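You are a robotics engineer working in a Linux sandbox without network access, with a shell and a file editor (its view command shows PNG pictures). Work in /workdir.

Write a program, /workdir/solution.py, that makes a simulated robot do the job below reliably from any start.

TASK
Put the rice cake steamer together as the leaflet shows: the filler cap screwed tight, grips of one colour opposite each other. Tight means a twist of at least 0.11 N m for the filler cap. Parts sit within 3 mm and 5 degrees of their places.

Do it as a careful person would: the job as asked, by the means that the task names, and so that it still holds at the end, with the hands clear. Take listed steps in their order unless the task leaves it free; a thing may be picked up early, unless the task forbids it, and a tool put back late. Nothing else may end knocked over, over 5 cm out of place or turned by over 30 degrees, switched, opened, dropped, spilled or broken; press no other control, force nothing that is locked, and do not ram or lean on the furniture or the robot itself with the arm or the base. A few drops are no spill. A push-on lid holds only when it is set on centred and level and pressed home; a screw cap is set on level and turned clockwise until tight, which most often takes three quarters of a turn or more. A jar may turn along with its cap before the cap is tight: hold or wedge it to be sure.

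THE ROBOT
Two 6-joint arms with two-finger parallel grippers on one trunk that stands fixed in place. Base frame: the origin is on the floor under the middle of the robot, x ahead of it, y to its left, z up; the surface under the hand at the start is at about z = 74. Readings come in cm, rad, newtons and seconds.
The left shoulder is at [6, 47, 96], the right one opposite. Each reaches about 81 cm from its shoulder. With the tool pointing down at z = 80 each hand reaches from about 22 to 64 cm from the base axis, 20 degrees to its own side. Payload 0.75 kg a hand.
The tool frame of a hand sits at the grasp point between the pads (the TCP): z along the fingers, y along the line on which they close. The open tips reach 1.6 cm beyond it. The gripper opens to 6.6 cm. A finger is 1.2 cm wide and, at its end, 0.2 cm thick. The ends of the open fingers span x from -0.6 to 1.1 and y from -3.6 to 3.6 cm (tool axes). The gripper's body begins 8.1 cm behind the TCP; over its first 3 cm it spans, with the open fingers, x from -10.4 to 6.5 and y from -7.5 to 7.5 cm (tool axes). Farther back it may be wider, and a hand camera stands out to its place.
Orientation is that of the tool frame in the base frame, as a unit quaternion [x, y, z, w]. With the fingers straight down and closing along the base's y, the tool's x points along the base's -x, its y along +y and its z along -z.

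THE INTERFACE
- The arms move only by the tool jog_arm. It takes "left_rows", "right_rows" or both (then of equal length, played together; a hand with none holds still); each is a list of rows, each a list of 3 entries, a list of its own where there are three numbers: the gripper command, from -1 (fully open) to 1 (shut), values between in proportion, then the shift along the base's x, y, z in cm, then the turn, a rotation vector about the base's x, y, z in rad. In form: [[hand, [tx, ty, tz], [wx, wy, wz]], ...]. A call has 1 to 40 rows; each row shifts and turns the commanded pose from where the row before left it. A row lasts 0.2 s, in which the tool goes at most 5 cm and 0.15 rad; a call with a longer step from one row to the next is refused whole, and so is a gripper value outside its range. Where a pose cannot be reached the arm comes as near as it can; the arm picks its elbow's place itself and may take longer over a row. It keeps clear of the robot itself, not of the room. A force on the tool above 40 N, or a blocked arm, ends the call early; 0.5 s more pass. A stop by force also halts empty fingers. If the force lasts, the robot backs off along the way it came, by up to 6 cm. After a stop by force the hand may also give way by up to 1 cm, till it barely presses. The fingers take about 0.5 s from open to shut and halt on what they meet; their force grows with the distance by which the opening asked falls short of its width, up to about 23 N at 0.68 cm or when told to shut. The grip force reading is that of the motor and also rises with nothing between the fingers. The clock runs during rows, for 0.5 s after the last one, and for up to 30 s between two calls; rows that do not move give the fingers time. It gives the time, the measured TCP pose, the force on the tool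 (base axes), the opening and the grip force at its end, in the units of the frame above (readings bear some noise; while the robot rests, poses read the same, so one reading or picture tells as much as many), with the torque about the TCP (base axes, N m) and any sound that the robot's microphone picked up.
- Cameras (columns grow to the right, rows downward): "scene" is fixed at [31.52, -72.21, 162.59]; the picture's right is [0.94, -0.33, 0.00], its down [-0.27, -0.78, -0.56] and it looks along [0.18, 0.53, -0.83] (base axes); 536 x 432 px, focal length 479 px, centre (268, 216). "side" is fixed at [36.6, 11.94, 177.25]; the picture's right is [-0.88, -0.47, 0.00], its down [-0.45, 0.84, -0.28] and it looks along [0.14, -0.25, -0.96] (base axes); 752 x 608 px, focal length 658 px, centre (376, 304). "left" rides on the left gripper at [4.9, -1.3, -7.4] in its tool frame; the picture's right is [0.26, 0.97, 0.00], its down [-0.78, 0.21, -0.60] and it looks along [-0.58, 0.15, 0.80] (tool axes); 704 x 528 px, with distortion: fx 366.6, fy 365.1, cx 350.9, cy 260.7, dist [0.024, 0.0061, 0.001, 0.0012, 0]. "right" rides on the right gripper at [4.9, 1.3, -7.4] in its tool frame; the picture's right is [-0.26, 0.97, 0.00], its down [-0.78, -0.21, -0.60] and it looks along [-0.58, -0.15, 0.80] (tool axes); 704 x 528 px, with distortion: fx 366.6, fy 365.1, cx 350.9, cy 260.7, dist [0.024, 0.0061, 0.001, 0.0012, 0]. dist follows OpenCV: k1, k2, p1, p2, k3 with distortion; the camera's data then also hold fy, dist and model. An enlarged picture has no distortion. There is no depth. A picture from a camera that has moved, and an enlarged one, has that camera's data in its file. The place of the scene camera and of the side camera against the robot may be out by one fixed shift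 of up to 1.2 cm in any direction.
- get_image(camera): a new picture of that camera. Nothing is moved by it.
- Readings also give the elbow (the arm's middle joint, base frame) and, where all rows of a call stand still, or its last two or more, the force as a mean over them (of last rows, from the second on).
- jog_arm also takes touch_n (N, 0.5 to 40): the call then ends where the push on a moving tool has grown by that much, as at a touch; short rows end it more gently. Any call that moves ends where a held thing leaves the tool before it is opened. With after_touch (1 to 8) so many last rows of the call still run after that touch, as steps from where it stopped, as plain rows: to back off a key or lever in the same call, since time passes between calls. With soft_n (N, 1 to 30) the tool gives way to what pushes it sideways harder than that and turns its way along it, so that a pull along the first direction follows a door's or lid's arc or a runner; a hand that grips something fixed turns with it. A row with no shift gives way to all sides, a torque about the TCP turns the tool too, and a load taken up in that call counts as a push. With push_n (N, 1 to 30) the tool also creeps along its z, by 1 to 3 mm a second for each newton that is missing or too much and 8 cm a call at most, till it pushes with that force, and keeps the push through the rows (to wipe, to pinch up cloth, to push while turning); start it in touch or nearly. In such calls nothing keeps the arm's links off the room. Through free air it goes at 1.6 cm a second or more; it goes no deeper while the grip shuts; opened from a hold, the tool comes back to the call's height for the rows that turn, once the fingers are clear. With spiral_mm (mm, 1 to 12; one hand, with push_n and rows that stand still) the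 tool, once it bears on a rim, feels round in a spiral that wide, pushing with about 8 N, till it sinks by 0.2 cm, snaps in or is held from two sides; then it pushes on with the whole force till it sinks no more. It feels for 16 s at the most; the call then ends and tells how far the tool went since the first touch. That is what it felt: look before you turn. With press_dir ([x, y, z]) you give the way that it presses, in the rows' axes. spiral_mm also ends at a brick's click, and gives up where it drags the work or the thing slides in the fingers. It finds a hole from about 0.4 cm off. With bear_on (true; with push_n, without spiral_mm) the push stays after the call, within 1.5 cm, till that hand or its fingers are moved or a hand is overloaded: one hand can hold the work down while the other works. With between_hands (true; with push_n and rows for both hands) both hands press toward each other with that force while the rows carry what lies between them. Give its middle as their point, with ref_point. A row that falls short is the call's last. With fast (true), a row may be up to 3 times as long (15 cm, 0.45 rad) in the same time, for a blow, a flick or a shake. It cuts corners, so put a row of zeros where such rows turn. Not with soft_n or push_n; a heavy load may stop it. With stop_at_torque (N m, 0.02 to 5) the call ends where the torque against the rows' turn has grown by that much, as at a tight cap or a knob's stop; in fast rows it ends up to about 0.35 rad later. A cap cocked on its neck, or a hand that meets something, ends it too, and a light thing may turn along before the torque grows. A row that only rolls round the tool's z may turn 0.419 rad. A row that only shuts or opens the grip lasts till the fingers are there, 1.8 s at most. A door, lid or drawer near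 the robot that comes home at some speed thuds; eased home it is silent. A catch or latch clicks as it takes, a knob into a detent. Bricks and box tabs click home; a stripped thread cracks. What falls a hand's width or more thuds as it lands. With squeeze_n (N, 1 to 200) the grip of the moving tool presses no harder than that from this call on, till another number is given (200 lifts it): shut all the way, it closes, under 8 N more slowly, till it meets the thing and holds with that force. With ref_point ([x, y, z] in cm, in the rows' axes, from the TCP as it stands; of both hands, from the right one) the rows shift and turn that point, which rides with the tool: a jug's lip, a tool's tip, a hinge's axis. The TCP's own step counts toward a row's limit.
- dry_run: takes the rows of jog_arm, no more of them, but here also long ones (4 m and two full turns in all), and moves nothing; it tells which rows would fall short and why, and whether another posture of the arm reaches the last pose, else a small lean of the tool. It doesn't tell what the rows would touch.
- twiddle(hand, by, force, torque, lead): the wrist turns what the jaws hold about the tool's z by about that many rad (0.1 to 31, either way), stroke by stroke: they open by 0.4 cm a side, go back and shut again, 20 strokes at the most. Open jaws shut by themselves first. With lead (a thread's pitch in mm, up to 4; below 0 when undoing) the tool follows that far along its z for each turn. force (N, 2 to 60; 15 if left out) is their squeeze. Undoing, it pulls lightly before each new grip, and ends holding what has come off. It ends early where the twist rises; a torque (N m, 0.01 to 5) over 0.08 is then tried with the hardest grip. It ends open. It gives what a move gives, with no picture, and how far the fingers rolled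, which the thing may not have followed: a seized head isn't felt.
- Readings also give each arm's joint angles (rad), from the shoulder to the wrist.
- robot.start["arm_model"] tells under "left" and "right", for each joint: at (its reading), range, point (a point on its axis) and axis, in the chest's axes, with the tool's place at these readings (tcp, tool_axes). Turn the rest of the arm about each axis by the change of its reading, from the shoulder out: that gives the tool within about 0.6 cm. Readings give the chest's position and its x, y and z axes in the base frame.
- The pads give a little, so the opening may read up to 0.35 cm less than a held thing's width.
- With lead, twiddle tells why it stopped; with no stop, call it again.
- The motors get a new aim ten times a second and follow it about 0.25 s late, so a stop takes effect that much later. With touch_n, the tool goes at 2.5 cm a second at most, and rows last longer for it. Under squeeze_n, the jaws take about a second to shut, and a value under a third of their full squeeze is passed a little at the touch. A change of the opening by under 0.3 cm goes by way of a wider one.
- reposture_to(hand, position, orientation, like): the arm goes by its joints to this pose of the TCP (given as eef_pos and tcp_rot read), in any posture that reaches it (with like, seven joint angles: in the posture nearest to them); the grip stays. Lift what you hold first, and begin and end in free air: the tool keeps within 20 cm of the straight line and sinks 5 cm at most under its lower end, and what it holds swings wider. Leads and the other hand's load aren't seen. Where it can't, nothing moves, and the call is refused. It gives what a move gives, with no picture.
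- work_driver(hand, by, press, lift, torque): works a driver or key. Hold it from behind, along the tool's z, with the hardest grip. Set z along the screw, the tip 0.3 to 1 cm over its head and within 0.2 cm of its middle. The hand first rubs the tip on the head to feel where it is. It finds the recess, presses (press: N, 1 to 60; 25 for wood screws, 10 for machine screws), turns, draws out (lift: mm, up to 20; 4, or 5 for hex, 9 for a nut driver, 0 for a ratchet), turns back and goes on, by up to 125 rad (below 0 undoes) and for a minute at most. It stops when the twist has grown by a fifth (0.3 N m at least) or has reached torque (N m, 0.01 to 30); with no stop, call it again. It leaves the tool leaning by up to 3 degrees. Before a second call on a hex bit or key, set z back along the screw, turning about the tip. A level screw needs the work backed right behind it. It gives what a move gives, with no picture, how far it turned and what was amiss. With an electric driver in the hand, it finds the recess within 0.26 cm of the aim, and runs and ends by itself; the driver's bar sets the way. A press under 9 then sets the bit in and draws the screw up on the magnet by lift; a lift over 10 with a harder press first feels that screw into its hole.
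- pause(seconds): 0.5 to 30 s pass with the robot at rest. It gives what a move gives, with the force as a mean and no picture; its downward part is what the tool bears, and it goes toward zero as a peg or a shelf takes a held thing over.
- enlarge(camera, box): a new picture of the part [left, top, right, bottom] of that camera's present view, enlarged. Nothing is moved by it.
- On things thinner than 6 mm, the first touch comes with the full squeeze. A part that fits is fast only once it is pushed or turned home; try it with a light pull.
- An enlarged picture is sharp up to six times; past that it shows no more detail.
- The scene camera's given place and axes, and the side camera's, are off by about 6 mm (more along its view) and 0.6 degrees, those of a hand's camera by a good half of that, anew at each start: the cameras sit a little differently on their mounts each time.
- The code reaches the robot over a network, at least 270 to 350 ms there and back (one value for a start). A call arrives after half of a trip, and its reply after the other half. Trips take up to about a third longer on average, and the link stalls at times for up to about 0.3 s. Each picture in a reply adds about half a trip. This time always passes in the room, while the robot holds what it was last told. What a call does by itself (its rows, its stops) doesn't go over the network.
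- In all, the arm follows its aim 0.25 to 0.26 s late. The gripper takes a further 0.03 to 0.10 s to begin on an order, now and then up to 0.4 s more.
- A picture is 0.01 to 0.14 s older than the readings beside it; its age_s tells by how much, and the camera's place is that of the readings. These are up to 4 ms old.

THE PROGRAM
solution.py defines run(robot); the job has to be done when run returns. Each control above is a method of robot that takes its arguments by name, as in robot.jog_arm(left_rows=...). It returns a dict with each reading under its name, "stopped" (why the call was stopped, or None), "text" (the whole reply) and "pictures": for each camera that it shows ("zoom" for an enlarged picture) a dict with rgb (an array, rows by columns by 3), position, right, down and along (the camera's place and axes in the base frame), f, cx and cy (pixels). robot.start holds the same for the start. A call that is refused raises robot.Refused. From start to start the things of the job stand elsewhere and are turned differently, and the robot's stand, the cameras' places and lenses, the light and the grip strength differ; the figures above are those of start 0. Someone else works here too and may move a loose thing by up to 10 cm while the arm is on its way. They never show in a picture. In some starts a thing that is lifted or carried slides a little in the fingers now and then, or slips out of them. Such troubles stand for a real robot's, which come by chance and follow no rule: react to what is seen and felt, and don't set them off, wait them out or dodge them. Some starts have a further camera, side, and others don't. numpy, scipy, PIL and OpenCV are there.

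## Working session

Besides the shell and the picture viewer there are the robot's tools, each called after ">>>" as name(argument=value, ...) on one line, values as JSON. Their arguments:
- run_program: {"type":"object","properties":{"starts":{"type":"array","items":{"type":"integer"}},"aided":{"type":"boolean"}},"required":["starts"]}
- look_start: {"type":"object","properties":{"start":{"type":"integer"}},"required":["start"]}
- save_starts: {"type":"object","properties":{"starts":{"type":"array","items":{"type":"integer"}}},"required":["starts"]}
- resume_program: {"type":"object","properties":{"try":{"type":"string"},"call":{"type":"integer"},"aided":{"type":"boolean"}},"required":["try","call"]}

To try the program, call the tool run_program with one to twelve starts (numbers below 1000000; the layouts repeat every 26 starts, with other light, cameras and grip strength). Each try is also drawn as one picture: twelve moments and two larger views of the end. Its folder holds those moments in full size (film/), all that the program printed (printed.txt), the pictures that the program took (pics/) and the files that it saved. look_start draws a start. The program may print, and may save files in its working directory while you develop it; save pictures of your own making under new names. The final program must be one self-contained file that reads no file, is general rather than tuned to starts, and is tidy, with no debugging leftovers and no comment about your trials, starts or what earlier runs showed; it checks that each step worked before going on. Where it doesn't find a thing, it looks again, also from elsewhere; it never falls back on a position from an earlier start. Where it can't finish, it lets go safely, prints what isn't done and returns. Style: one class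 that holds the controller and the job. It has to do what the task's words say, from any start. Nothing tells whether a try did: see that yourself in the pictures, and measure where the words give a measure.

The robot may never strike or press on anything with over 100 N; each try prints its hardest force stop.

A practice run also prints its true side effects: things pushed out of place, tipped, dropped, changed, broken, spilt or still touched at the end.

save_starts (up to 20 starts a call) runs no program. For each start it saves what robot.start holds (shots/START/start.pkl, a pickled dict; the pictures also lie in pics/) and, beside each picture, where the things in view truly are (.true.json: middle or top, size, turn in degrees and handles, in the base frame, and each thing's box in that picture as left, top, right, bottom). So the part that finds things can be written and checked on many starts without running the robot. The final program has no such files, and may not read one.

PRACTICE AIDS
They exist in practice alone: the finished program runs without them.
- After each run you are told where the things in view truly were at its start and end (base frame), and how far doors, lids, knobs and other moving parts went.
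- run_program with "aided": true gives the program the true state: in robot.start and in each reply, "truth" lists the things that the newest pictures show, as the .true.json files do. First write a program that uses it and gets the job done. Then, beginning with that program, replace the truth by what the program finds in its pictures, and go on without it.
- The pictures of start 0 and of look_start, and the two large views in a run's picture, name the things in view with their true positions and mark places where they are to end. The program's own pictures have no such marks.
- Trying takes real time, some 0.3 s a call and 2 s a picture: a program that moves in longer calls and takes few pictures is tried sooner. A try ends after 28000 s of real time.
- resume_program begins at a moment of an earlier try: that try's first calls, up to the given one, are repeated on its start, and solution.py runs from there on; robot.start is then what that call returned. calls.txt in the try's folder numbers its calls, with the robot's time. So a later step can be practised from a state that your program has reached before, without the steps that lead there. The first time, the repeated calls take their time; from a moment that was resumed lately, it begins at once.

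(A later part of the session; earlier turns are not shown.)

```bash
cd /workdir; sed -n 480,981p src/c_ctrl.py; cat src/dev.py
```

```text
    def sweep(self):
        """Pictures of the whole table from both hands, each time from somewhat other poses."""
        views, shift = [], self.sweeps % 3
        self.sweeps += 1
        for arm in self.arms:
            inward = -np.sign(arm.shoulder[1])
            arm.grip = -1.0
            for reach, height, *angles in np.add(SURVEY, shift * np.array(SURVEY_SHIFT)):
                angle, swing, tilt = np.radians(angles) * [inward, inward, 1]
                if arm is self.right or angles[0] > 0:
                    p, R = np.r_[(arm.shoulder + reach * heading(angle))[:2], height], orient(angle + swing, tilt)
                    self.travel(arm, within_reach(arm, p, R), R)
                    views.append(self.look(arm))
            arm.balance = white_balance([view for view in views if view.arm is arm])
        return views

    def survey(self):
        """Finds all parts and the table's edges, and calibrates both arms on what they see."""
        for arm in self.arms:
            set_errors(arm, 0 * ERROR_SPREAD)
        views, sightings = self.sweep(), []
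        for kind, colour, _ in PARTS:
            sort, places = make_thing(kind, colour, None), starting_places(kind)
            for view in views if SHAPES[kind].radius < 5 else ():
                for found in detect(view, sort, places[apart(places, view.eye) < 62], 0.72 if kind == 'seal' else 0.55):
                    sightings += sightings_of(view, sort, found.p) if found.seen > 0.8 else []
        calibrate(self.arms, views, [s for s in sightings if s.label.startswith(('cap', 'grip'))], (6, 4, 3, 2))
        if calibrate(self.arms, views, sightings, (2, 1, 0.5, 0.3, 0.2)) > 0.35:
            raise RuntimeError('the views of the table do not agree')
        self.things = []
        for kind, colour, count in PARTS:
            places, solids = starting_places(kind), self.solids()
            clear = (apart(places[:, None], solids) - solids[:, 3]).min(1) > SHAPES[kind].radius - 0.6
            places = find(views, make_thing(kind, colour, None), places[clear], count, solids)
            if len(places) < count:
                raise RuntimeError(f'only {len(places)} of {count} found: {colour or ""} {kind}')
            self.things += [make_thing(kind, colour, p) for p in places]
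        self.pot, self.guard, self.lid = (next(t for t in self.things if t.kind == k) for k in ('pot', 'guard', 'lid'))
        overview = list(views)
        for arm, disc in ((self.right, self.guard), (self.left, self.lid)):
            views += self.overlook(arm, disc.p, CLOSE_UPS)
            views += self.overlook(arm, self.pot.p, CLOSE_UPS[:1])
        self.refine(views)
        self.map_table(overview)

    def refine(self, views):
        """Calibrates on the parts' outlines, and places each part by the view that shows it best."""
        sightings, best = [], []
        for thing in self.things:
            solids, shown = self.solids(thing), []
            for view in views:
                if apart(thing.p, view.eye) < 55 and match(
                        view, marks_of(thing, False), thing.p[None], thing.axes, 0.3, solids=solids)[1][0] > 0.7:
                    pose = measure(view, thing, 1.2, solids, rise=0.5)
                    if pose.share > 0.65 and pose.score > 0.4:
                        sightings += sightings_of(view, thing, pose.p, pose.axes)
                        shown.append((pose.share * pose.seen / norm(pose.p - view.eye), view))
            best.append(max(shown, key=lambda entry: entry[0], default=(0, None))[1])
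        calibrate(self.arms, views, sightings, (0.5, 0.3, 0.15, 0.08))
        for thing, view in zip(self.things, best):
            if view:
                self.locate(view, thing, 1.2)

    def map_table(self, views):
        """The table's usable corners, and the rack and the wall as fixed solids."""
        low = np.min([t.p[:2] - SHAPES[t.kind].radius for t in self.things], 0)
        high = np.max([t.p[:2] + SHAPES[t.kind].radius for t in self.things], 0)
        x, y, _ = np.eye(3)
        along_x, along_y = np.arange(2, 24.0)[:, None] * x, np.arange(0, high[1] - low[1])[:, None] * y
        corner = np.r_[low, TABLE]
        front = low[0] - min(table_edge(views, corner, -x, along_y), 8)
        left = high[1] + table_edge(views, np.r_[low[0], high[1], TABLE], y, along_x)
        right = max(low[1] - min(table_edge(views, corner, -y, along_x), 25), min(left - TABLE_WIDTH, low[1]))
        self.table = np.array([[front, right], [max(self.pot.p[0] + SHAPES['pot'].radius + 2, LEAFLET_EDGE), left]])
        pegs = np.array(sorted((t.p for t in self.things if t.kind == 'tube'), key=lambda p: p[1]))
        overhang = (pegs[-1] - pegs[0]) / 12
        board = np.linspace(pegs[0] - overhang, pegs[-1] + overhang, 8)
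        self.fixtures = ([(p[0], p[1], -9, 3.0, TABLE + RACK_BOARD) for p in board]
                         + [(p[0], p[1], -9, 0.95, PEG_TOP) for p in pegs] + [(55, left + 500, -9, 500, 200)])

    def search(self, thing):
        """Finds a lost thing again: in its seat, around its last place, or on the whole table."""
        seat = self.next_seat()
        if thing.kind == seat.kind and not thing.seat and apart(thing.p, self.foot_of(seat)) < 2.5:
            if self.inspect(self.right, thing, seat) and thing.kind == 'cap':
                self.set_seat(thing, None)  # only the twist tells whether it is tight
        arm = min(self.arms, key=lambda arm: apart(thing.p, arm.shoulder))
        solids = self.solids(self.pot, *self.placed()) if thing is self.pot or thing.seat else self.solids()
        for scope in (16, 40, 160):
            if not thing.lost:
                return
            views = list(self.overlook(arm, thing.p, OVERLOOKS)) if scope < 100 else self.sweep()
            places = resting_places(thing, solids, np.maximum(thing.p[:2] - scope, self.table[0]),
                                    np.minimum(thing.p[:2] + scope, (FIELD[1][0], self.table[1, 1])))
            pose = recognise(views, thing, places, solids)
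            if pose:
                thing.tried = thing.tried if apart(pose.p, thing.p) < 3 else []
                thing.p, thing.axes, thing.lost = pose.p, pose.axes, False
                self.restack()
            arm = self.right
        if thing.lost:
            raise LookupError(f'the {thing.kind} is nowhere to be seen')

    # ------------------------------------------------------------ handling

    def held_pose(self, arm, foot, azimuth):
        """The tool pose that has the held part upright with its foot at foot."""
        R = orient(azimuth, arm.hold.tilt)
        R = rot(np.cross(R @ arm.hold.axes[:, 2], UP)) @ R
        return foot - R @ arm.hold.foot, R

    def lose_hold(self, arm):
        thing = arm.hold.thing
        thing.p, thing.lost = np.r_[self.held_foot(arm)[:2], TABLE], True
        arm.hold = None
        raise RuntimeError(f'the {thing.kind} has left the fingers')

    def check_hold(self, arm):
        """Measures how the part sits in the fingers. Gives the picture, with the part masked."""
        view, hold = self.look(arm), arm.hold
        pose = measure_held(view, hold.thing, hold)
        hold.sure = pose.share > 0.45
        if hold.sure:
            hold.foot, hold.axes = view.R.T @ (pose.p - view.p), view.R.T @ pose.axes
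        shape = SHAPES[hold.thing.kind]
        outline = np.vstack([ring(shape.radius, z, 24) for z in (0, shape.height if shape.radius < 5 else 1)])
        cover(view, project(view, view.p + (hold.foot + outline @ hold.axes.T) @ view.R.T), 4)
        return view

    def held_lean(self, arm):
        """How far the held part is seen to lean; endless if it is not seen well."""
        view = self.check_hold(arm)
        return lean_of(altered(arm.hold, axes=view.R @ arm.hold.axes)) if arm.hold.sure else np.inf

    def over(self, plan, height):
        """The tool pose so high over the plan's grasp."""
        return grasp_pose(plan.thing.kind, plan.thing.p + height * UP, plan.azimuth, plan.tilt, plan.thing.axes[:, 2])

    def grasp(self, plan):
        """Closes the fingers on a thing that the hand is over."""
        arm, thing, shape = plan.arm, plan.thing, SHAPES[plan.thing.kind]
        arm.grip = 1 - 2 * (shape.width + PLAY_TO_TAKE) / FULL_OPENING
        self.glide(arm, *self.over(plan, hover(thing)), 1.2)
        self.confirm(arm, thing, 0.8)
        p, R = self.over(plan, 0.0)
        self.glide(arm, p + 0.9 * UP, R, 0.8)
        reached = self.steer(arm, 0 * UP, p, 0.45, 0.18)
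        if reached:
            self.set_fingers(arm, 0)
        if not reached or not -0.45 < self.opening(arm) - shape.width < (1.1 if thing.kind == 'lid' else 0.25):
            thing.lost = True
            raise RuntimeError(f'the fingers missed the {thing.kind}')

    def pick(self, plan):
        arm, thing, start = plan.arm, plan.thing, plan.thing.p
        thing.tried.append((arm.name, plan.tilt))
        p, R = self.over(plan, hover(thing) + 3)
        arm.grip = -1.0
        self.travel(arm, within_reach(arm, p - 3 * R[:, 2], R), R)
        self.confirm(arm, thing, 3.0)
        if apart(thing.p, start) > 1.2:
            thing.tried.pop()
            raise RuntimeError(f'the {thing.kind} has moved')
        self.grasp(plan)
        p, R = self.pose(arm)
        axes = R.T @ thing.axes
        squared = rot(np.cross(axes[:, 2], axes[:, 2] * [1, 0, 1]))  # the jaws line the part up
        arm.hold = Record(thing=thing, tilt=plan.tilt, azimuth=plan.azimuth, foot=R.T @ (thing.p - p) * [1, 0, 1],
                          axes=squared @ axes, sure=False,
                          origin=altered(plan, foot=thing.p, final=plan.azimuth, seat=None))
        self.lift_clear(arm)
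        self.check_hold(arm)

    def lift_clear(self, arm):
        """Lifts the held part straight off what it stands on or in; one that lies, so that it can be stood up."""
        foot, around, shape = self.held_foot(arm), self.solids(), SHAPES[arm.hold.thing.kind]
        around = around[apart(around, foot) < around[:, 3] + shape.radius - 0.3]
        swing = shape.tip * lying(altered(arm.hold, axes=self.pose(arm)[1] @ arm.hold.axes))
        self.rise(arm, max(around[:, 4].max(initial=0) + 1.2 - foot[2], 2.5) + swing, 0.7)

    def let_go(self, arm):
        """Eases the push on the held part, so that the hand does not drop, and opens the fingers."""
        (p, R), arm.hold = arm.aim, None
        self.infer_aim(arm)
        self.jog(arm, [(arm.aim[0] - p, rotvec(arm.aim[1] @ R.T))])
        self.set_fingers(arm, self.opening(arm) + 0.15 + PLAY_TO_LEAVE)

    def put_down(self, plan):
        arm, thing = plan.arm, plan.arm.hold.thing
        shape = SHAPES[thing.kind]
        self.travel(arm, *self.held_pose(arm, plan.foot + 2.5 * UP, plan.final))
        self.check_hold(arm)
        self.glide(arm, *self.held_pose(arm, plan.foot + 0.8 * UP, plan.final), 0.8)
        self.steer(arm, arm.hold.foot, plan.foot - 0.05 * UP, 0.4)
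        self.let_go(arm)
        self.book(plan)
        self.rise(arm, min(shape.height - shape.tip, 3) + 3)
        self.set_fingers(arm, FULL_OPENING)
        thing.lost = not self.locate(self.look(arm), thing, 1.5)

    def drag(self, plan):
        arm, start, goal = plan.arm, self.pot.p, plan.foot
        if not self.locate(next(self.overlook(arm, start, OVERLOOKS)), self.pot, 3.0):
            self.pot.lost = True
        if self.pot.lost or apart(self.pot.p, start) > 1.5:
            raise RuntimeError('the pot has moved')
        plan = self.plan_drag(goal) or plan
        arm, ((p, R), end) = plan.arm, plan.poses
        arm.grip = 1.0
        self.travel(arm, within_reach(arm, p + (HOOK_DEPTH + 3) * UP, R), R)
        self.glide(arm, p, R, 0.8)
        self.glide(arm, *end, 0.9, touching=True)
        self.book(plan)
        self.glide(arm, end[0] - 1.8 * plan.way, end[1])
        self.rise(arm, HOOK_DEPTH + 3)
        if not self.locate(next(self.overlook(arm, goal, OVERLOOKS)), self.pot, 4.0):
            self.pot.lost = True

    # ------------------------------------------------------------ the job

    def lay_out_seats(self):
        """The leaflet's steps in order. A seat lies on a base; a part enters it so far above its foot."""
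        def seat(kind, base, offset, entry, colour=None):
            return Record(kind=kind, colour=colour, base=base, offset=offset, entry=entry, part=None)

        pot, nozzle, feet = SHAPES['pot'].height, SHAPES['nozzle'].height, ring(NOZZLE_CIRCLE, LID_PLATE, 4)
        ring_height = SHAPES['seal'].height
        self.seats = [seat('guard', self.pot, LEDGE * UP, pot - LEDGE),
                      seat('lid', self.pot, (pot - SPIGOT) * UP, SPIGOT),
                      seat('cap', self.lid, FLANGE_TOP * UP, NECK_TOP - FLANGE_TOP)]
        self.seats += [seat('seal', self.lid, foot, nozzle) for foot in feet]
        self.seats += [seat('tube', self.lid, foot + ring_height * UP, nozzle - ring_height) for foot in feet]
        self.seats += [seat('grip', self.lid, foot + ring_height * UP, SHAPES['tube'].height, colour)
                       for foot, colour in zip(feet, ('green', 'purple') * 2)]

    def foot_of(self, seat):
        return seat.base.p + seat.base.axes @ seat.offset

    def placed(self):
        return [seat.part for seat in self.seats if seat.part]

    def set_seat(self, thing, seat):
        """Enters into the map in which seat a thing is, if in any."""
        if thing.seat:
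            thing.seat.part = None
        if seat:
            seat.part, thing.p, thing.axes = thing, self.foot_of(seat), turn(2, bearing(thing.axes[:, 0]))
        thing.seat = seat
        self.lid.load = sum(part.seat.base is self.lid for part in self.placed())
        self.restack()

    def restack(self):
        """Moves the parts that are in place along with the pot or the lid."""
        if self.seats and self.lid.seat:
            self.pot.p = np.r_[self.lid.p[:2], TABLE]
        for thing in self.placed():
            thing.p = self.foot_of(thing.seat)

    def guide_of(self, seat):
        """What a small part is lowered onto."""
        foot = self.foot_of(seat)
        if seat.kind == 'grip':
            return min((t for t in self.placed() if t.kind == 'tube'), key=lambda t: apart(t.p, foot))
        return make_thing('neck' if seat.kind == 'cap' else 'nozzle', None, np.r_[foot[:2], self.lid.p[2] + LID_PLATE])

    def sight_pot(self, plan):
        """Measures the pot from just above the pose in which a disc will go in."""
        arm = plan.arm
        p, R = grasp_pose('guard', self.pot.p + 18 * UP, plan.final, plan.tilt)
        arm.grip = -1.0
        self.travel(arm, within_reach(arm, p - 3 * heading(plan.final), R), R)
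        self.confirm(arm, self.pot, 2.0)

    def sight_guide(self, arm, seat, azimuth):
        """Measures the top of the nozzle, neck or tube in one picture with the held part."""
        guide = self.guide_of(seat)
        top = guide.p + SHAPES[guide.kind].height * UP
< truncated lines 278-333 >
...0.5, touching=True)
        if thing.kind != 'cap':
            self.steer(arm, arm.hold.foot, goal + 0.05 * UP, 0.4)

    def turn_cap(self, arm):
        """One stroke clockwise; true if the cap is tight. Pressing on it keeps the lid from turning along."""
        def twist():
            return -self.reading(arm.name)[1][:, 2] @ self.state[arm.name + '_torque']

        def roll(step, rows):
            return [(0 * UP, step * arm.aim[1][:, 2])] * rows

        self.jog(arm, roll((STROKE - arm.q[5]) / 40, 40), push_n=CAP_PUSH, stop_at_torque=0.12)
        if not self.state['stopped'] and twist() < TIGHT_TWIST:
            return False
        twists = []
        for _ in range(3):
            self.jog(arm, roll(0.04, 4) + [STILL] * 2, push_n=CAP_PUSH)
            twists.append(twist())
        return np.median(twists) > TIGHT_TWIST

    def screw_on(self, plan):
        """Sets the cap on the neck, unless it is there, and turns it, taking hold anew till it is tight."""
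        arm, cap = plan.arm, plan.thing
        wound = altered(plan, azimuth=bearing(self.lid.p - arm.shoulder) + STROKE + arm.offsets[5])
        if apart(cap.p, self.lid.p) > 2.5:
            self.insert(plan, wound.azimuth)
        else:
            self.travel(arm, *self.over(wound, 5.0))
            self.grasp(wound)
        arm.hold = None
        for _ in range(7):
            tight = self.turn_cap(arm)
            self.lid.p = np.r_[self.pose(arm)[0][:2], self.lid.p[2]]  # the pot may slide under the hand
            self.restack()
            if tight:
                return
            cap.p = np.r_[self.lid.p[:2], max(cap.p[2] - PITCH * STROKE / np.pi, plan.foot[2])]
            self.let_go(arm)
            self.rise(arm, hover(cap) + 1)
            self.grasp(wound)
        raise RuntimeError('the cap does not get tight')

    def install(self, plan):
        arm, thing = plan.arm, plan.thing
        if thing.kind == 'cap':
            self.screw_on(plan)
        else:
            self.insert(plan, plan.final)
        self.let_go(arm)
        self.book(plan)
        top = self.solids()[apart(self.solids(), thing.p) < 7, 4].max()
        self.rise(arm, top + 3 - self.pose(arm)[0][2])
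        if not self.inspect(arm, thing, plan.seat):
            raise RuntimeError(f'the {thing.kind} does not sit in its place')

    def inspect(self, arm, thing, seat):
        """Whether a part is seen to sit in the seat. If it is not, it counts as loose, or as lost."""
        self.set_seat(thing, seat)
        azimuth, thing.lost = bearing(thing.p - arm.shoulder), False
        poses = [(np.r_[(thing.p - back * heading(azimuth + swing))[:2], z], orient(azimuth + swing))
                 for z in (thing.p[2] + 11, 100) for back in (6, 10, 14) for swing in (0, 0.6, -0.6, 1.2, -1.2, 2, -2)]
        self.set_fingers(arm, FULL_OPENING)
        self.look(arm)
        misfit = None
        for _ in range(3):
            p, R = self.viewpoint(arm, thing, poses)
            self.travel(arm, p, R)
            view = self.look(arm)
            if thing is not self.lid and not self.locate(view, seat.base, 1.0):
                self.locate(view, seat.base, 3.0)
            pose = measure_seated(view, thing, seat.entry, self.solids(thing))
            if pose.share > 0.5 and pose.sits:
                if thing is self.lid:
                    self.locate(view, thing, 1.0)
                return True
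            if pose.share > 0.5:
                misfit = pose
            poses = [other for other in poses if apart(other[0], p) > 5]
        self.set_seat(thing, None)
        thing.lost = misfit is None
        if misfit:
            thing.p, thing.axes = misfit.p, misfit.axes
        return False

    def next_seat(self):
        """The first open step; among like ones the farthest, so that no hand reaches over a tall part."""
        waiting = [seat for seat in self.seats if not seat.part]
        return max((seat for seat in waiting if seat.kind == waiting[0].kind),
                   key=lambda seat: apart(self.foot_of(seat), self.right.shoulder), default=None)

    def advance(self):
        """Does the next thing that the state of the table calls for."""
        if not self.seats:
            self.survey()
            return self.lay_out_seats()
        for thing in self.things:
            if thing.lost:
                return self.search(thing)
        move = self.routes and self.next_move()
        if not move:
            self.choose_routes()
            move = self.next_move()
        if not move:
            raise LookupError(f'the {self.next_seat().kind} cannot be brought to its place')
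        if move.thing is self.pot:
            self.drag(move)
        elif move.seat:
            self.install(move)
        else:
            self.pick(move)
            self.put_down(move)

    def set_aside(self, arm):
        """Puts what a hand holds down on the table."""
        thing, solids, plans = arm.hold.thing, self.solids(), []
        for spot in self.spots_for(thing):
            if not spot.blockers and len(plans) < 20:
                there = make_thing(thing.kind, None, spot.foot)
                cost, final = self.best_azimuth(arm, there, arm.hold.tilt, solids, 4.0, PLAY_TO_LEAVE)
                if cost < np.inf:
                    plans.append(altered(spot, cost=spot.cost + cost, arm=arm, thing=thing, final=final,
                                         azimuth=arm.hold.azimuth))
        self.lift_clear(arm)
        self.put_down(cheapest(plans) or arm.hold.origin)

    def free_hand(self, arm):
        """Frees a hand after a setback. A part that has entered its seat stays there."""
        for _ in range(2):
            if arm.hold:
                seat, foot = self.next_seat(), self.held_foot(arm)
                if apart(foot, self.foot_of(seat)) > 0.8 or foot[2] > self.foot_of(seat)[2] + seat.entry + 0.1:
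                    self.attempt(self.set_aside, arm)
        if arm.hold:
            arm.hold.thing.p, arm.hold.thing.lost = self.held_foot(arm), True
            arm.hold = None
        if not arm.parked:
            self.set_fingers(arm, max(self.opening(arm) + 1.5, 4.5))
            self.rise(arm, 4.0)

    def attempt(self, action, *arguments):
        """Whether the action went through without a setback."""
        try:
            action(*arguments)
        except (RuntimeError, ValueError, self.robot.Refused) as setback:
            print(f'Setback: {setback}')
            return False
        return True

    def work(self):
        setbacks = 0
        try:
            for _ in range(150):
                done = len(self.placed())
                if setbacks > 8 or (self.seats and not self.next_seat()):
                    break
                if not self.attempt(self.advance):
                    setbacks += 1
                    for arm in self.arms:
                        self.attempt(self.free_hand, arm)
                elif len(self.placed()) > done:
                    setbacks = 0
        except LookupError as reason:
            print(f'Cannot go on: {reason}')
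        for arm in self.arms:
            if arm.hold:
                self.attempt(self.free_hand, arm)
            self.attempt(self.park, arm)
        undone = [seat.kind for seat in self.seats if not seat.part] if self.seats else ['everything']
        print('Not done: ' + ', '.join(undone) if undone else 'The steamer is put together.')


import pickle, time, sys, traceback
np.set_printoptions(precision=2, suppress=True, linewidth=250)
NAMES={'steamer pot':'pot','splash guard':'guard','steamer lid':'lid','filler cap':'cap','rubber seal':'seal','bamboo tube':'tube','woven grip':'grip'}
def V(x): return '('+' '.join('%.2f'%v for v in np.ravel(x))+')'
def tap(name):
    f=globals()[name]
    def g(view,thing,*a,**k):
        r=f(view,thing,*a,**k); DEV.measured(name,view,thing,r,a,k); return r
    globals()[name]=g
class Counted:
    def __init__(s,robot,n=0): s.r=robot; s.n=n; s.start=robot.start; s.Refused=robot.Refused
    def jog_arm(s,**k): s.n+=1; return s.r.jog_arm(**k)
    def get_image(s,**k): s.n+=1; return s.r.get_image(**k)
SNAP=None
class Dev(Steamer):
    def snapshot(s):
        D={k:v for k,v in vars(s).items() if k in('things','seats','routes','fixtures','table','pot','guard','lid','sweeps')}
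        D['arms']=[altered(a,view=None) for a in s.arms]; D['state']={k:v for k,v in s.state.items() if k!='pictures'}
        s.snaps[s.robot.n]=pickle.dumps(D); pickle.dump(s.snaps,open('snaps.pkl','wb'))
    def advance(s):
        if s.seats: s.snapshot(); s.log('-- call',s.robot.n)
        super().advance()
    def __init__(s,robot):
        global DEV; DEV=s; robot=Counted(robot); s.snaps={}; s.trace=[]
        s.out=open('log.txt','w'); s.truth=robot.start.get('truth',[]); s.n=0; s.meta=[]; s.last={}; s.quiet=False; s.t0=time.time()
        if SNAP and robot.start['time_s']>5:
            import base64,zlib
            s.robot=robot; robot.n=SNAP[0]; vars(s).update(pickle.loads(zlib.decompress(base64.b64decode(SNAP[1])))); s.left,s.right=s.arms
        else: super().__init__(robot)
        for n in('measure','measure_held','measure_seated'): tap(n)
    def log(s,*a): print('%.0f'%s.state['time_s'],*a,file=s.out,flush=True)
    def true_of(s,kind,p,truth=None):
        base={'nozzle':'lid','neck':'lid'}.get(kind,kind)
        c=[t for t in (truth or s.truth) if NAMES.get(t['name'])==base]
        if not c: return np.full(3,np.nan),np.nan
        h=UP*SHAPES[base].height/2; t=min(c,key=lambda t:norm(np.array(t['centre'])-h-p)); f=np.array(t['centre'])-h
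        if kind=='neck': f=f+LID_PLATE*UP
        if kind=='nozzle':
            N=f+ring(NOZZLE_CIRCLE,LID_PLATE,4,np.radians(t['yaw']+45)); f=N[apart(N,p).argmin()]
        return f,t['tilt']
    def measured(s,name,view,thing,r,a,k):
        if s.quiet or (sys._getframe(2).f_code.co_name=='recognise' and r.share<.45) or sys._getframe(2).f_code.co_name=='measure_seated': return
        who=sys._getframe(2).f_code.co_name; who=sys._getframe(3).f_code.co_name if who in('locate','check_hold') else who; who='enter' if who=='held_lean' else who
        mid=r.p+(r.axes[:,2]-UP)*SHAPES[thing.kind].height/2; f,tilt=s.true_of(thing.kind,mid,view.truth)
        ref=view.p+view.R@a[0].foot if name=='measure_held' else thing.p
        s.log('  #%d'%view.n,name[8:] or 'see',who,thing.kind,V(r.p),'chg',V(r.p-ref),'err',V(mid-f),'lean %.1f/%.1f'%(np.degrees(np.arccos(min(r.axes[2,2],1))),tilt),'sh %.2f n %d'%(r.share,r.count),'sc %.2f seen %.2f'%(r.score,r.seen) if hasattr(r,'score') else '')
        s.meta[view.n-1]['calls'].append((name,who,deepcopy(altered(thing,seat=bool(thing.seat))),[altered(x,thing=None,origin=None) if isinstance(x,Record) else x for x in a],k))
    def look(s,arm):
        r=s.robot.get_image(camera=arm.name); picture=r['pictures'][arm.name]; s.truth=r.get('truth',[]); s.n+=1
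        arm.view=make_view(arm,picture,s.opening(arm)); arm.q=arm.view.q; arm.view.n=s.n; arm.view.truth=s.truth
        s.meta.append(dict(hand=arm.name,pic=dict(picture,rgb=None),opening=s.opening(arm),truth=s.truth,errors=arm.errors,balance=arm.balance,calls=[],who=sys._getframe(1).f_code.co_name))
        return arm.view
    def jog(s,arm,steps,**o):
        try: super().jog(arm,steps,**o)
        finally:
            s.trace.append(dict(t=s.state['time_s'],arm=arm.name,who=sys._getframe(1).f_code.co_name,q=arm.q,lag=arm.lag,aim=arm.aim,steps=steps,F=s.state[arm.name+'_contact_force'],T=s.state[arm.name+'_torque'],pose=s.pose(arm),truth=[(t['name'],t['centre'],t['tilt']) for t in s.state.get('truth',[])]))
            T=s.state['text']; h=[l for l in T.split('\n') if 'heard' in l]
            tr={NAMES.get(t['name']):t for t in s.state.get('truth',[])}
            if s.state['stopped'] or h or o: s.log('  jog',arm.name,*o.values(),'STOP',(s.state['stopped'] or '')[:90],*h,'roll %.2f'%arm.q[5],V(s.pose(arm)[0]),'F',s.state[arm.name+'_contact_force'],'tau %.2f'%(-s.reading(arm.name)[1][:,2]@s.state[arm.name+'_torque']),'open',s.opening(arm),*[(k,tr[k]['yaw'],tr[k]['centre']) for k in('cap','lid') if k in tr and o])
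    def steer(s,arm,offset,goal,step=.3,within=np.inf):
        t=s.state['time_s']; p,R=s.pose(arm); m0=p+R@offset-goal
        R0=R; r=super().steer(arm,offset,goal,step,within); p,R=s.pose(arm)
        x=''
        if arm.hold: f,tilt=s.true_of(arm.hold.thing.kind,p+R@offset,s.state.get('truth')); x='true %s tilt %.1f'%(V(f),tilt)
        s.log('  steer',r,'from',V(m0),'to',V(p+R@offset-goal),'%.0fs rot %.1f'%(s.state['time_s']-t,np.degrees(norm(rotvec(R@R0.T)))),'F',s.state[arm.name+'_contact_force'],x); return r
    def wiggle(s,arm,goal):
        m=s.held_foot(arm)-goal; super().wiggle(arm,goal); f,tilt=s.true_of(arm.hold.thing.kind,s.held_foot(arm),s.state.get('truth'))
        s.log('  wiggle from',V(m),'to',V(s.held_foot(arm)-goal),'F',s.state[arm.name+'_contact_force'],'true',V(f),tilt)
    def survey(s):
        s.quiet=True
        try: super().survey()
        finally: s.quiet=False
        T=list({(t['name'],*np.round(t['centre'][:2])):t for m in s.meta for t in m['truth']}.values())
        s.log('SURVEY',s.table.ravel(),'real %.0f'%(time.time()-s.t0))
        for a in s.arms: s.log('  ',a.name,V(1e3*a.errors[:6]),V(a.errors[6:9]),V(a.errors[11:14]),V(a.balance))
        for t in s.things: s.log('  ',t.kind,t.colour or '',V(t.p),'err',V(t.p-s.true_of(t.kind,t.p,T)[0]))
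    def choose_routes(s):
        super().choose_routes(); s.log('ROUTES',s.routes,'real %.0f'%(time.time()-s.t0))
    def pick(s,plan):
        s.log('INSTALL' if plan.seat else 'HOP',plan.arm.name,plan.thing.kind,V(plan.thing.p),'>',V(plan.foot),'tilt %.0f'%np.degrees(plan.tilt),'swing %.0f %.0f'%tuple(np.degrees(a-bearing(p-plan.arm.shoulder)) for a,p in((plan.azimuth,plan.thing.p),(plan.final,plan.foot))),'effort %.1f'%plan.effort)
        super().pick(plan); s.log('  open',s.opening(plan.arm))
    def drag(s,plan):
        s.log('DRAG',plan.arm.name,V(s.pot.p),'>',V(plan.foot),'cost %.1f'%plan.cost); super().drag(plan)
    def enter(s,arm,seat,az):
        r=super().enter(arm,seat,az); s.log('  ENTER',seat.kind,r); return r
    def search(s,thing):
        s.log('SEARCH',thing.kind,V(thing.p)); super().search(thing); s.log('  found',V(thing.p),s.true_of(thing.kind,thing.p))
    def attempt(s,action,*a):
        def act():
            try: action(*a)
            except Exception as e:
                s.log('SETBACK',repr(e),[(t['name'],t['centre'],t['tilt']) for t in s.state.get('truth',[]) if t.get('tilt',0)>8]); raise
        return super().attempt(act)
def run(robot):
    s=Dev(robot)
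    try: (EXPERIMENT if 'EXPERIMENT' in globals() else Dev.work)(s)
    except Exception: s.log(traceback.format_exc()); print(traceback.format_exc()[-600:])
    s.log('END real %.0f'%(time.time()-s.t0))
    pickle.dump(dict(ideal={a.name:vars(a.ideal) for a in s.arms},meta=s.meta,trace=s.trace),open('meta.pkl','wb'))
```

```bash
cd /workdir; sed -n 750,818p src/c_ctrl.py; tail -45 runs/022_start525/calls.txt | cut -c1-220; cat mont.py; cat rv.py; cat res.py
```

```text
        self.travel(arm, within_reach(arm, p - 3 * heading(plan.final), R), R)
        self.confirm(arm, self.pot, 2.0)

    def sight_guide(self, arm, seat, azimuth):
        """Measures the top of the nozzle, neck or tube in one picture with the held part."""
        guide = self.guide_of(seat)
        top = guide.p + SHAPES[guide.kind].height * UP
        lean, least = (0.03, 0.45) if guide.kind == 'tube' else (0.0, 0.6)
        out, side = heading(azimuth), heading(azimuth + np.pi / 2)
        shifts = [z * UP + x * out + y * side for z in (2.5, 4, 6) for x in (1.5, 0, 3, -2) for y in (0, 3, -3)]
        poses = [self.held_pose(arm, top + shift, azimuth) for shift in shifts]
        for _ in range(2):
            p, R = self.viewpoint(arm, guide, poses)
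            self.travel(arm, p, R)
            view = self.check_hold(arm)
            for within, more in ((0.45, 0.0), (1.5, 0.1)):
                pose = measure(view, guide, within, self.solids(guide), lean=lean)
                if pose.score > 0.35 and pose.share > least + more and pose.seen > 0.4 + more:
                    return pose.p + SHAPES[guide.kind].height * pose.axes[:, 2]
            poses = [other for other in poses if apart(other[0], p) > 2.5]
        self.lid.lost = True
        raise RuntimeError(f'the {guide.kind} is not where it was')

    def enter(self, arm, seat, azimuth):
        """Brings the held part's foot just into its seat; false if it catches."""
        if seat.base is self.lid:
            mouth = self.sight_guide(arm, seat, azimuth)
        else:
            mouth = self.foot_of(seat) + seat.entry * UP
            self.travel(arm, *self.held_pose(arm, mouth + 3 * UP, azimuth))
            self.check_hold(arm)
        self.glide(arm, *self.held_pose(arm, mouth + 2.1 * UP, azimuth), 0.8)
        self.glide(arm, *self.held_pose(arm, mouth + 1.4 * UP, azimuth), 0.35)
        if self.held_lean(arm) > 0.05 or apart(self.held_foot(arm), mouth) > 0.8:
            return False
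        if not self.steer(arm, arm.hold.foot, mouth + 0.35 * UP, 0.3, 0.12):
            return False
        goal = mouth - (CAP_START + 0.15 if seat.kind == 'cap' else 1.0) * UP
        for _ in range(3):
            if self.held_foot(arm)[2] > goal[2] + 0.25 and self.borne(arm) < 8:
                self.wiggle(arm, goal)
        if seat.kind == 'cap':
            return True  # the thread holds from here on: a lifted cap would take the lid along
        lean = self.held_lean(arm)
        return lean < 0.15 and mouth[2] - self.held_foot(arm)[2] > max(SHAPES[seat.kind].radius * lean + 0.25, 0.55)

    def insert(self, plan, azimuth):
        """Takes a part and brings it down to its seat, or the cap to the start of its thread."""
        arm, thing, seat = plan.arm, plan.thing, plan.seat
        if seat.base is self.pot:
            self.sight_pot(plan)
        self.pick(plan)
        for _ in range(3):
            if self.enter(arm, seat, azimuth):
                break
            self.rise(arm, 2.5, 0.6)
        else:
            raise RuntimeError(f'the {thing.kind} does not go in')
        p, R = self.pose(arm)
        thing.p = self.held_foot(arm)
        goal = np.r_[(self.foot_of(seat) if thing.kind == 'grip' else thing.p)[:2], plan.foot[2]]
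        if thing.p[2] > goal[2] + 1.0:
            self.glide(arm, p + goal - thing.p + 0.6 * UP, R, 0.5, touching=True)
        if thing.kind != 'cap':
            self.steer(arm, arm.hold.foot, goal + 0.05 * UP, 0.4)

    def turn_cap(self, arm):
        """One stroke clockwise; true if the cap is tight. Pressing on it keeps the lid from turning along."""
        def twist():
615 1300.3 s get_image
616 1308.0 s jog_arm
617 1311.3 s jog_arm
618 1311.6 s get_image
619 1313.9 s jog_arm
620 1314.3 s get_image
621 1316.5 s jog_arm
622 1316.8 s get_image
623 1319.4 s jog_arm
624 1319.8 s get_image
625 1322.4 s jog_arm
626 1322.8 s get_image
627 1326.6 s jog_arm
628 1326.9 s get_image
629 1330.9 s jog_arm
630 1331.2 s get_image
631 1335.5 s jog_arm
632 1335.8 s get_image
633 1339.6 s jog_arm
634 1340.0 s get_image
635 1343.9 s jog_arm
636 1347.2 s jog_arm
637 1347.5 s get_image
638 1349.7 s jog_arm
639 1350.0 s get_image
640 1352.2 s jog_arm
641 1352.6 s get_image
642 1355.2 s jog_arm
643 1355.5 s get_image
644 1358.3 s jog_arm
645 1358.7 s get_image
646 1361.5 s jog_arm
647 1362.0 s get_image
648 1364.6 s jog_arm
649 1364.9 s get_image
650 1368.7 s jog_arm
651 1369.0 s get_image
652 1373.1 s jog_arm
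653 1373.4 s get_image
654 1377.6 s jog_arm
655 1378.0 s get_image
656 1381.9 s jog_arm
657 1382.2 s get_image
658 1413.6 s jog_arm
659 1417.3 s jog_arm
import sys
from PIL import Image, ImageDraw
def mont(files,out,cols=3,w=None,label=True):
    ims=[Image.open(f).convert('RGB') for f in files]
    if w is None: w=ims[0].size[0]
    ims=[i.resize((w,int(i.size[1]*w/i.size[0])),Image.LANCZOS) for i in ims]
    h=max(i.size[1] for i in ims)
    rows=(len(ims)+cols-1)//cols
    M=Image.new('RGB',(w*cols,h*rows))
    for k,i in enumerate(ims):
        if label: ImageDraw.Draw(i).text((3,3),'/'.join(files[k].split('/')[-3:]),fill=(255,255,0))
        M.paste(i,((k%cols)*w,(k//cols)*h))
    M.save(out)
if __name__=='__main__':
    mont(sys.argv[4:],sys.argv[1],int(sys.argv[2]),int(sys.argv[3]))
exec(open('src/a_head.py').read()+open('src/b_vision.py').read())
import pickle,glob,sys,time
np.set_printoptions(precision=2,suppress=True,linewidth=220)
NAMES={'steamer pot':'pot','splash guard':'guard','steamer lid':'lid','filler cap':'cap','rubber seal':'seal','bamboo tube':'tube','woven grip':'grip'}
class Run:
    def __init__(s,d):
        s.d=d; s.D=pickle.load(open(f'runs/{d}/meta.pkl','rb')); s.meta=s.D['meta']
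        s.files=sorted((f for f in glob.glob(f'runs/{d}/pics/*.png') if not f.split('/')[-1].startswith('000_') and f.endswith(('left.png','right.png'))),key=lambda f:int(f.split('/')[-1].split('_')[0]))
        assert len(s.files)>=len(s.meta),(len(s.files),len(s.meta))
    def view(s,n):
        m=s.meta[n-1]; ideal=Record(**s.D['ideal'][m['hand']]); arm=altered(ideal,ideal=ideal,name=m['hand'],balance=m['balance']); set_errors(arm,m['errors'])
        rgb=cv2.imread(s.files[n-1])[...,::-1].copy(); v=make_view(arm,dict(m['pic'],rgb=rgb),m['opening']); v.rgb=rgb; v.truth=m['truth']; v.calls=m['calls']; return v
    def calls(s,name=None,kind=None):
        for n,m in enumerate(s.meta,1):
            for c in m['calls']:
                if (not name or c[0]==name) and (not kind or c[2].kind in kind.split()): yield n,c
def true_of(truth,kind,p):
    base={'nozzle':'lid','neck':'lid'}.get(kind,kind)
    c=[t for t in truth if NAMES.get(t['name'])==base]
    if not c: return np.full(3,np.nan),np.nan
    h=UP*SHAPES[base].height/2; t=min(c,key=lambda t:norm(np.array(t['centre'])-h-p)); f=np.array(t['centre'])-h
    if kind=='neck': f=f+LID_PLATE*UP
    if kind=='nozzle':
        N=f+ring(NOZZLE_CIRCLE,LID_PLATE,4,np.radians(t['yaw']+45)); f=N[apart(N,p).argmin()]
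    return f,t['tilt']
def overlay(v,thing,pose,solids=(),scale=1):
    im=np.clip(v.rgb*np.float32(v.arm.balance)*(150/np.percentile(v.rgb,70)),0,255).astype(np.uint8); im=cv2.resize(im,None,fx=scale,fy=scale,interpolation=cv2.INTER_CUBIC)
    point,normal,pixel,hit=edges(v,marks_of(thing),pose.p,pose.axes,2,solids); at=project(v,pose.p+point@pose.axes.T); good=hit&(abs(((at-pixel)*normal).sum(1))<1.2)
    for u,g in zip(at,good): cv2.circle(im,tuple(np.round((u+.5)*scale-.5).astype(int)),1,(0,255,0) if g else (255,0,0),-1)
    return im[...,::-1]
def redo(v,c):
    name,who,thing,a,k=c
    pose=globals()[name](v,thing,*a,**k); return pose,(a[1] if name!='measure_held' else ())
def sheet(ims,cols=2,out='tmp/m1.png'):
    while len(ims)%cols: ims.append(0*ims[0])
    cv2.imwrite(out,np.vstack([np.hstack(ims[k:k+cols]) for k in range(0,len(ims),cols)]))
if __name__=='__main__':
    ims=[]
    for a in sys.argv[1:]:
        if '_' in a: R=Run(a); continue
        v=R.view(int(a))
        if v.calls:
            c=v.calls[-1]; pose,S=redo(v,c); im=overlay(v,c[2],pose,S).copy(); print(a,c[0],c[1],c[2].kind,pose.p,round(pose.share,2))
        else: im=v.rgb[...,::-1].copy()
        cv2.putText(im,f'{R.d} #{a}',(5,15),0,.5,(0,255,255)); ims.append(im)
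    sheet(ims)
# res.py RUN CALL [experiment.py]: builds a solution.py that goes on from a snapshot
import sys,pickle,base64,zlib,os
os.system('./build.sh dev')
S=pickle.load(open(f'runs/{sys.argv[1]}/snaps.pkl','rb')); n=int(sys.argv[2])
with open('solution.py','a') as f:
    f.write(f'\nSNAP=({n},{base64.b64encode(zlib.compress(S[n]))!r})\n')
    if len(sys.argv)>3: f.write(open(sys.argv[3]).read())
```

View /workdir/runs/022_start525/film.png

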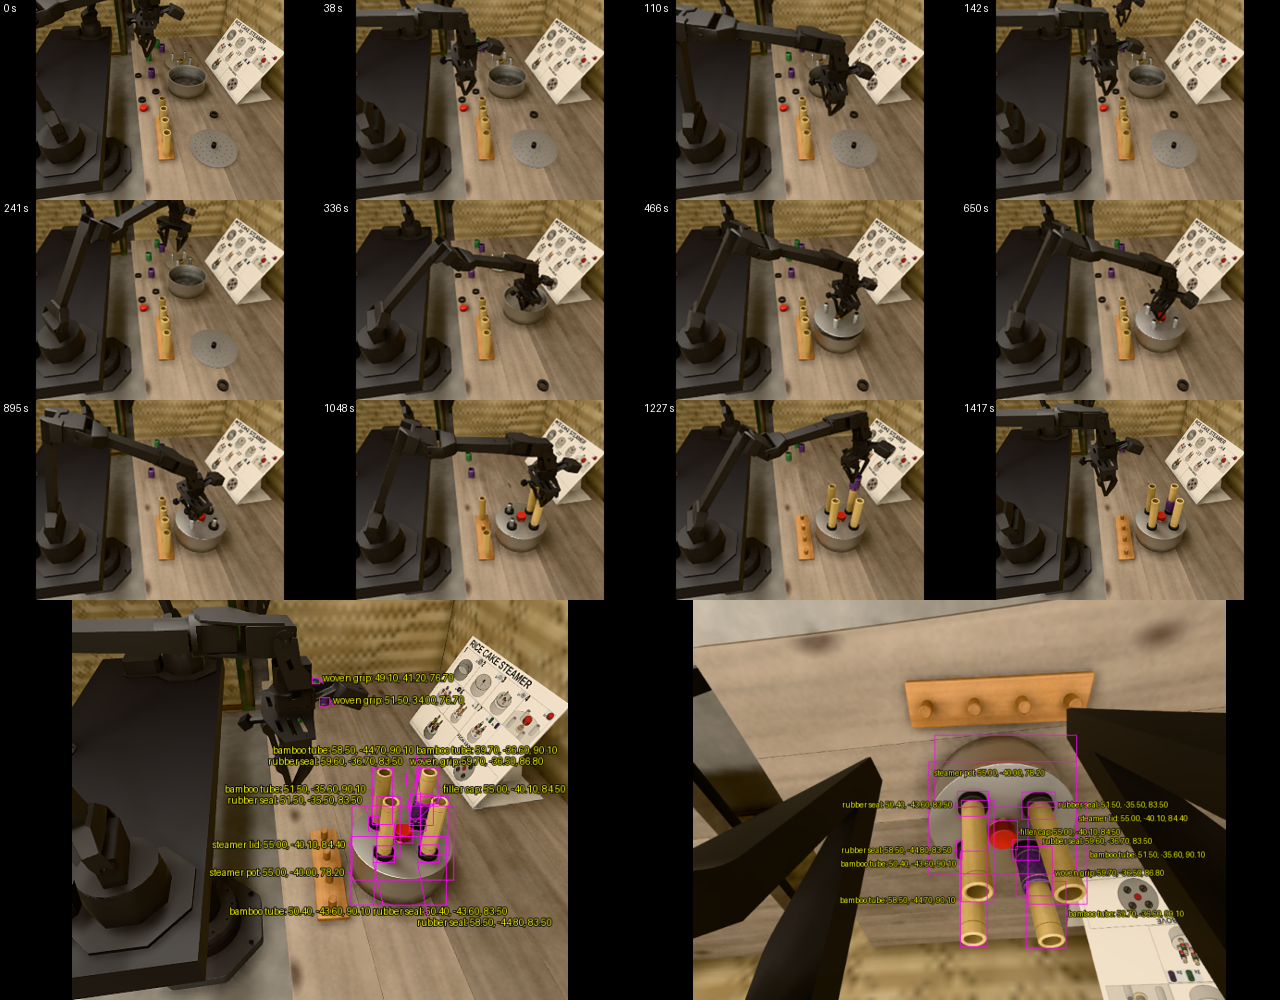

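```bash
cd /workdir; sed -n 575,616p runs/022_start525/calls.txt | tr '\n' ';'; echo; ls runs/022_start525/pics | grep png | tail -42 | tr '\n' ' '
```

```text
575 1215.2 s jog_arm;576 1216.6 s jog_arm;577 1218.2 s jog_arm;578 1227.0 s jog_arm;579 1231.1 s jog_arm;580 1231.4 s get_image;581 1236.7 s jog_arm;582 1238.1 s jog_arm;583 1239.1 s jog_arm;584 1240.3 s jog_arm;585 1243.6 s jog_arm;586 1244.8 s jog_arm;587 1245.2 s get_image;588 1250.2 s jog_arm;589 1250.5 s get_image;590 1254.5 s jog_arm;591 1254.8 s get_image;592 1258.2 s jog_arm;593 1258.5 s get_image;594 1260.1 s jog_arm;595 1262.4 s jog_arm;596 1263.5 s jog_arm;597 1263.8 s get_image;598 1266.0 s jog_arm;599 1266.3 s get_image;600 1270.0 s jog_arm;601 1270.3 s get_image;602 1273.7 s jog_arm;603 1274.0 s get_image;604 1280.3 s jog_arm;605 1280.7 s get_image;606 1283.5 s jog_arm;607 1283.8 s get_image;608 1287.5 s jog_arm;609 1287.8 s get_image;610 1292.8 s jog_arm;611 1293.1 s get_image;612 1296.0 s jog_arm;613 1296.3 s get_image;614 1300.0 s jog_arm;615 1300.3 s get_image;616 1308.0 s jog_arm;
607_right.png 609_right.png 611_right.png 613_right.png 618_right.png 620_right.png 623_right.png 632_right.png 639_right.png 641_right.png 643_right.png 645_right.png 649_right.png 651_right.png 653_right.png 655_right.png 657_right.png 659_right.png 661_right.png 664_right.png 666_right.png 668_right.png 671_left.png 673_left.png 675_left.png 677_left.png 679_left.png 681_left.png 683_left.png 685_left.png 687_left.png 690_right.png 692_right.png 694_right.png 696_right.png 698_right.png 701_right.png 703_right.png 705_right.png 707_right.png 709_right.png 711_right.png 
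```

```bash
cd /workdir; P=runs/022_start525/pics; python mont.py tmp/m1.png 2 704 $P/641_right.png $P/643_right.png $P/645_right.png $P/651_right.png $P/653_right.png $P/655_right.png
```

```text
(no output)
```

View /workdir/tmp/m1.png

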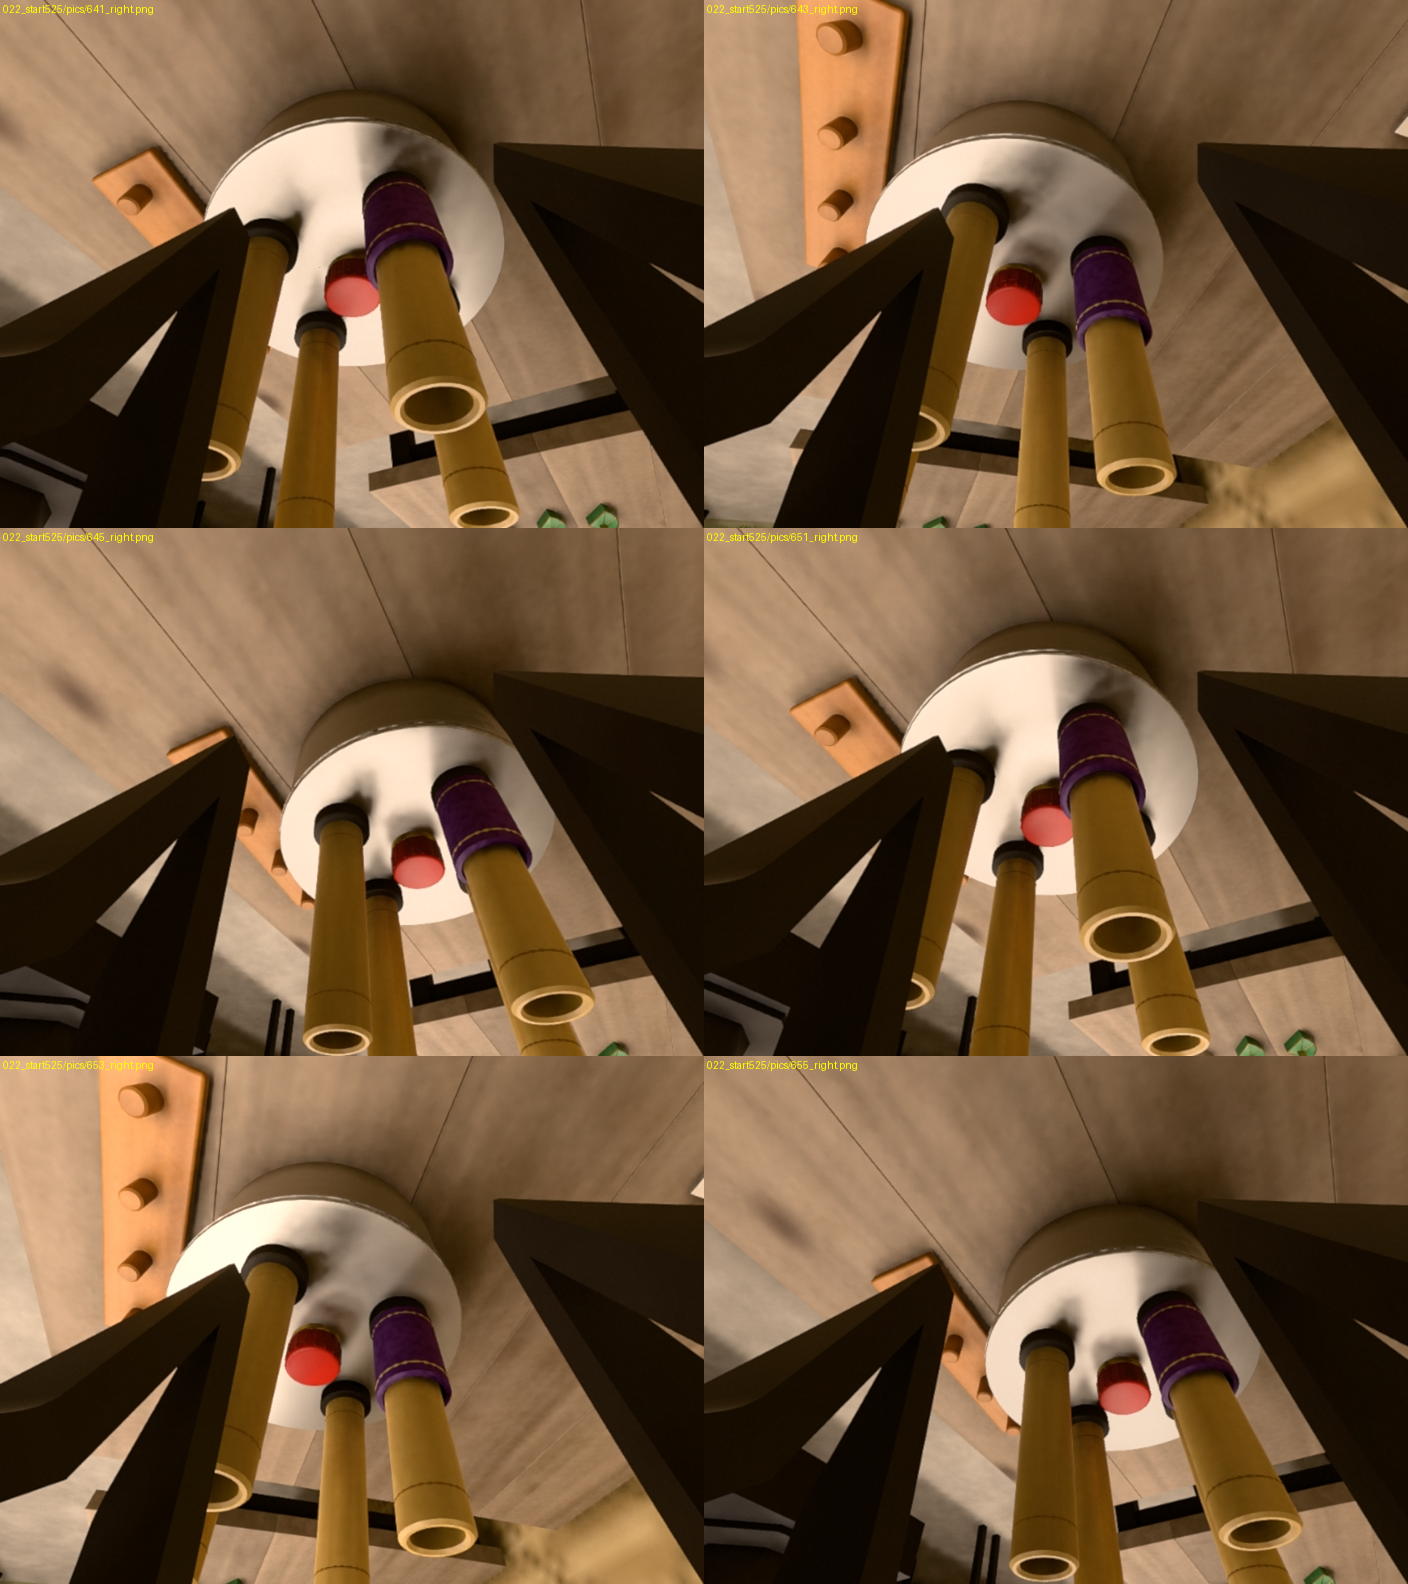

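```bash
cd /workdir; ./build.sh dev; wc -l solution.py; cat build.sh; cat runs/022_start526/printed.txt
```

```text
  1892  12337 100691 solution.py
1892 solution.py
#!/bin/bash
# usage: build.sh [dev]
cd /workdir
if [ -z "$1" ]; then
  cat src/a_head.py src/b_vision.py src/c_ctrl.py > solution.py
  printf '\n\ndef run(robot):\n    Steamer(robot).work()\n' >> solution.py
else
  cat src/a_head.py src/b_vision.py src/c_ctrl.py src/dev.py > solution.py
fi
python -m py_compile solution.py && wc solution.py
Setback: the guard has left the fingers
Setback: the right arm was stopped: stopped in row 9 (right hand): the force on the tool passed its limit at 40 N (the readings are from after the stop); the commanded pose is now the measured one
Setback: the grip is not where it was
The steamer is put together.
```

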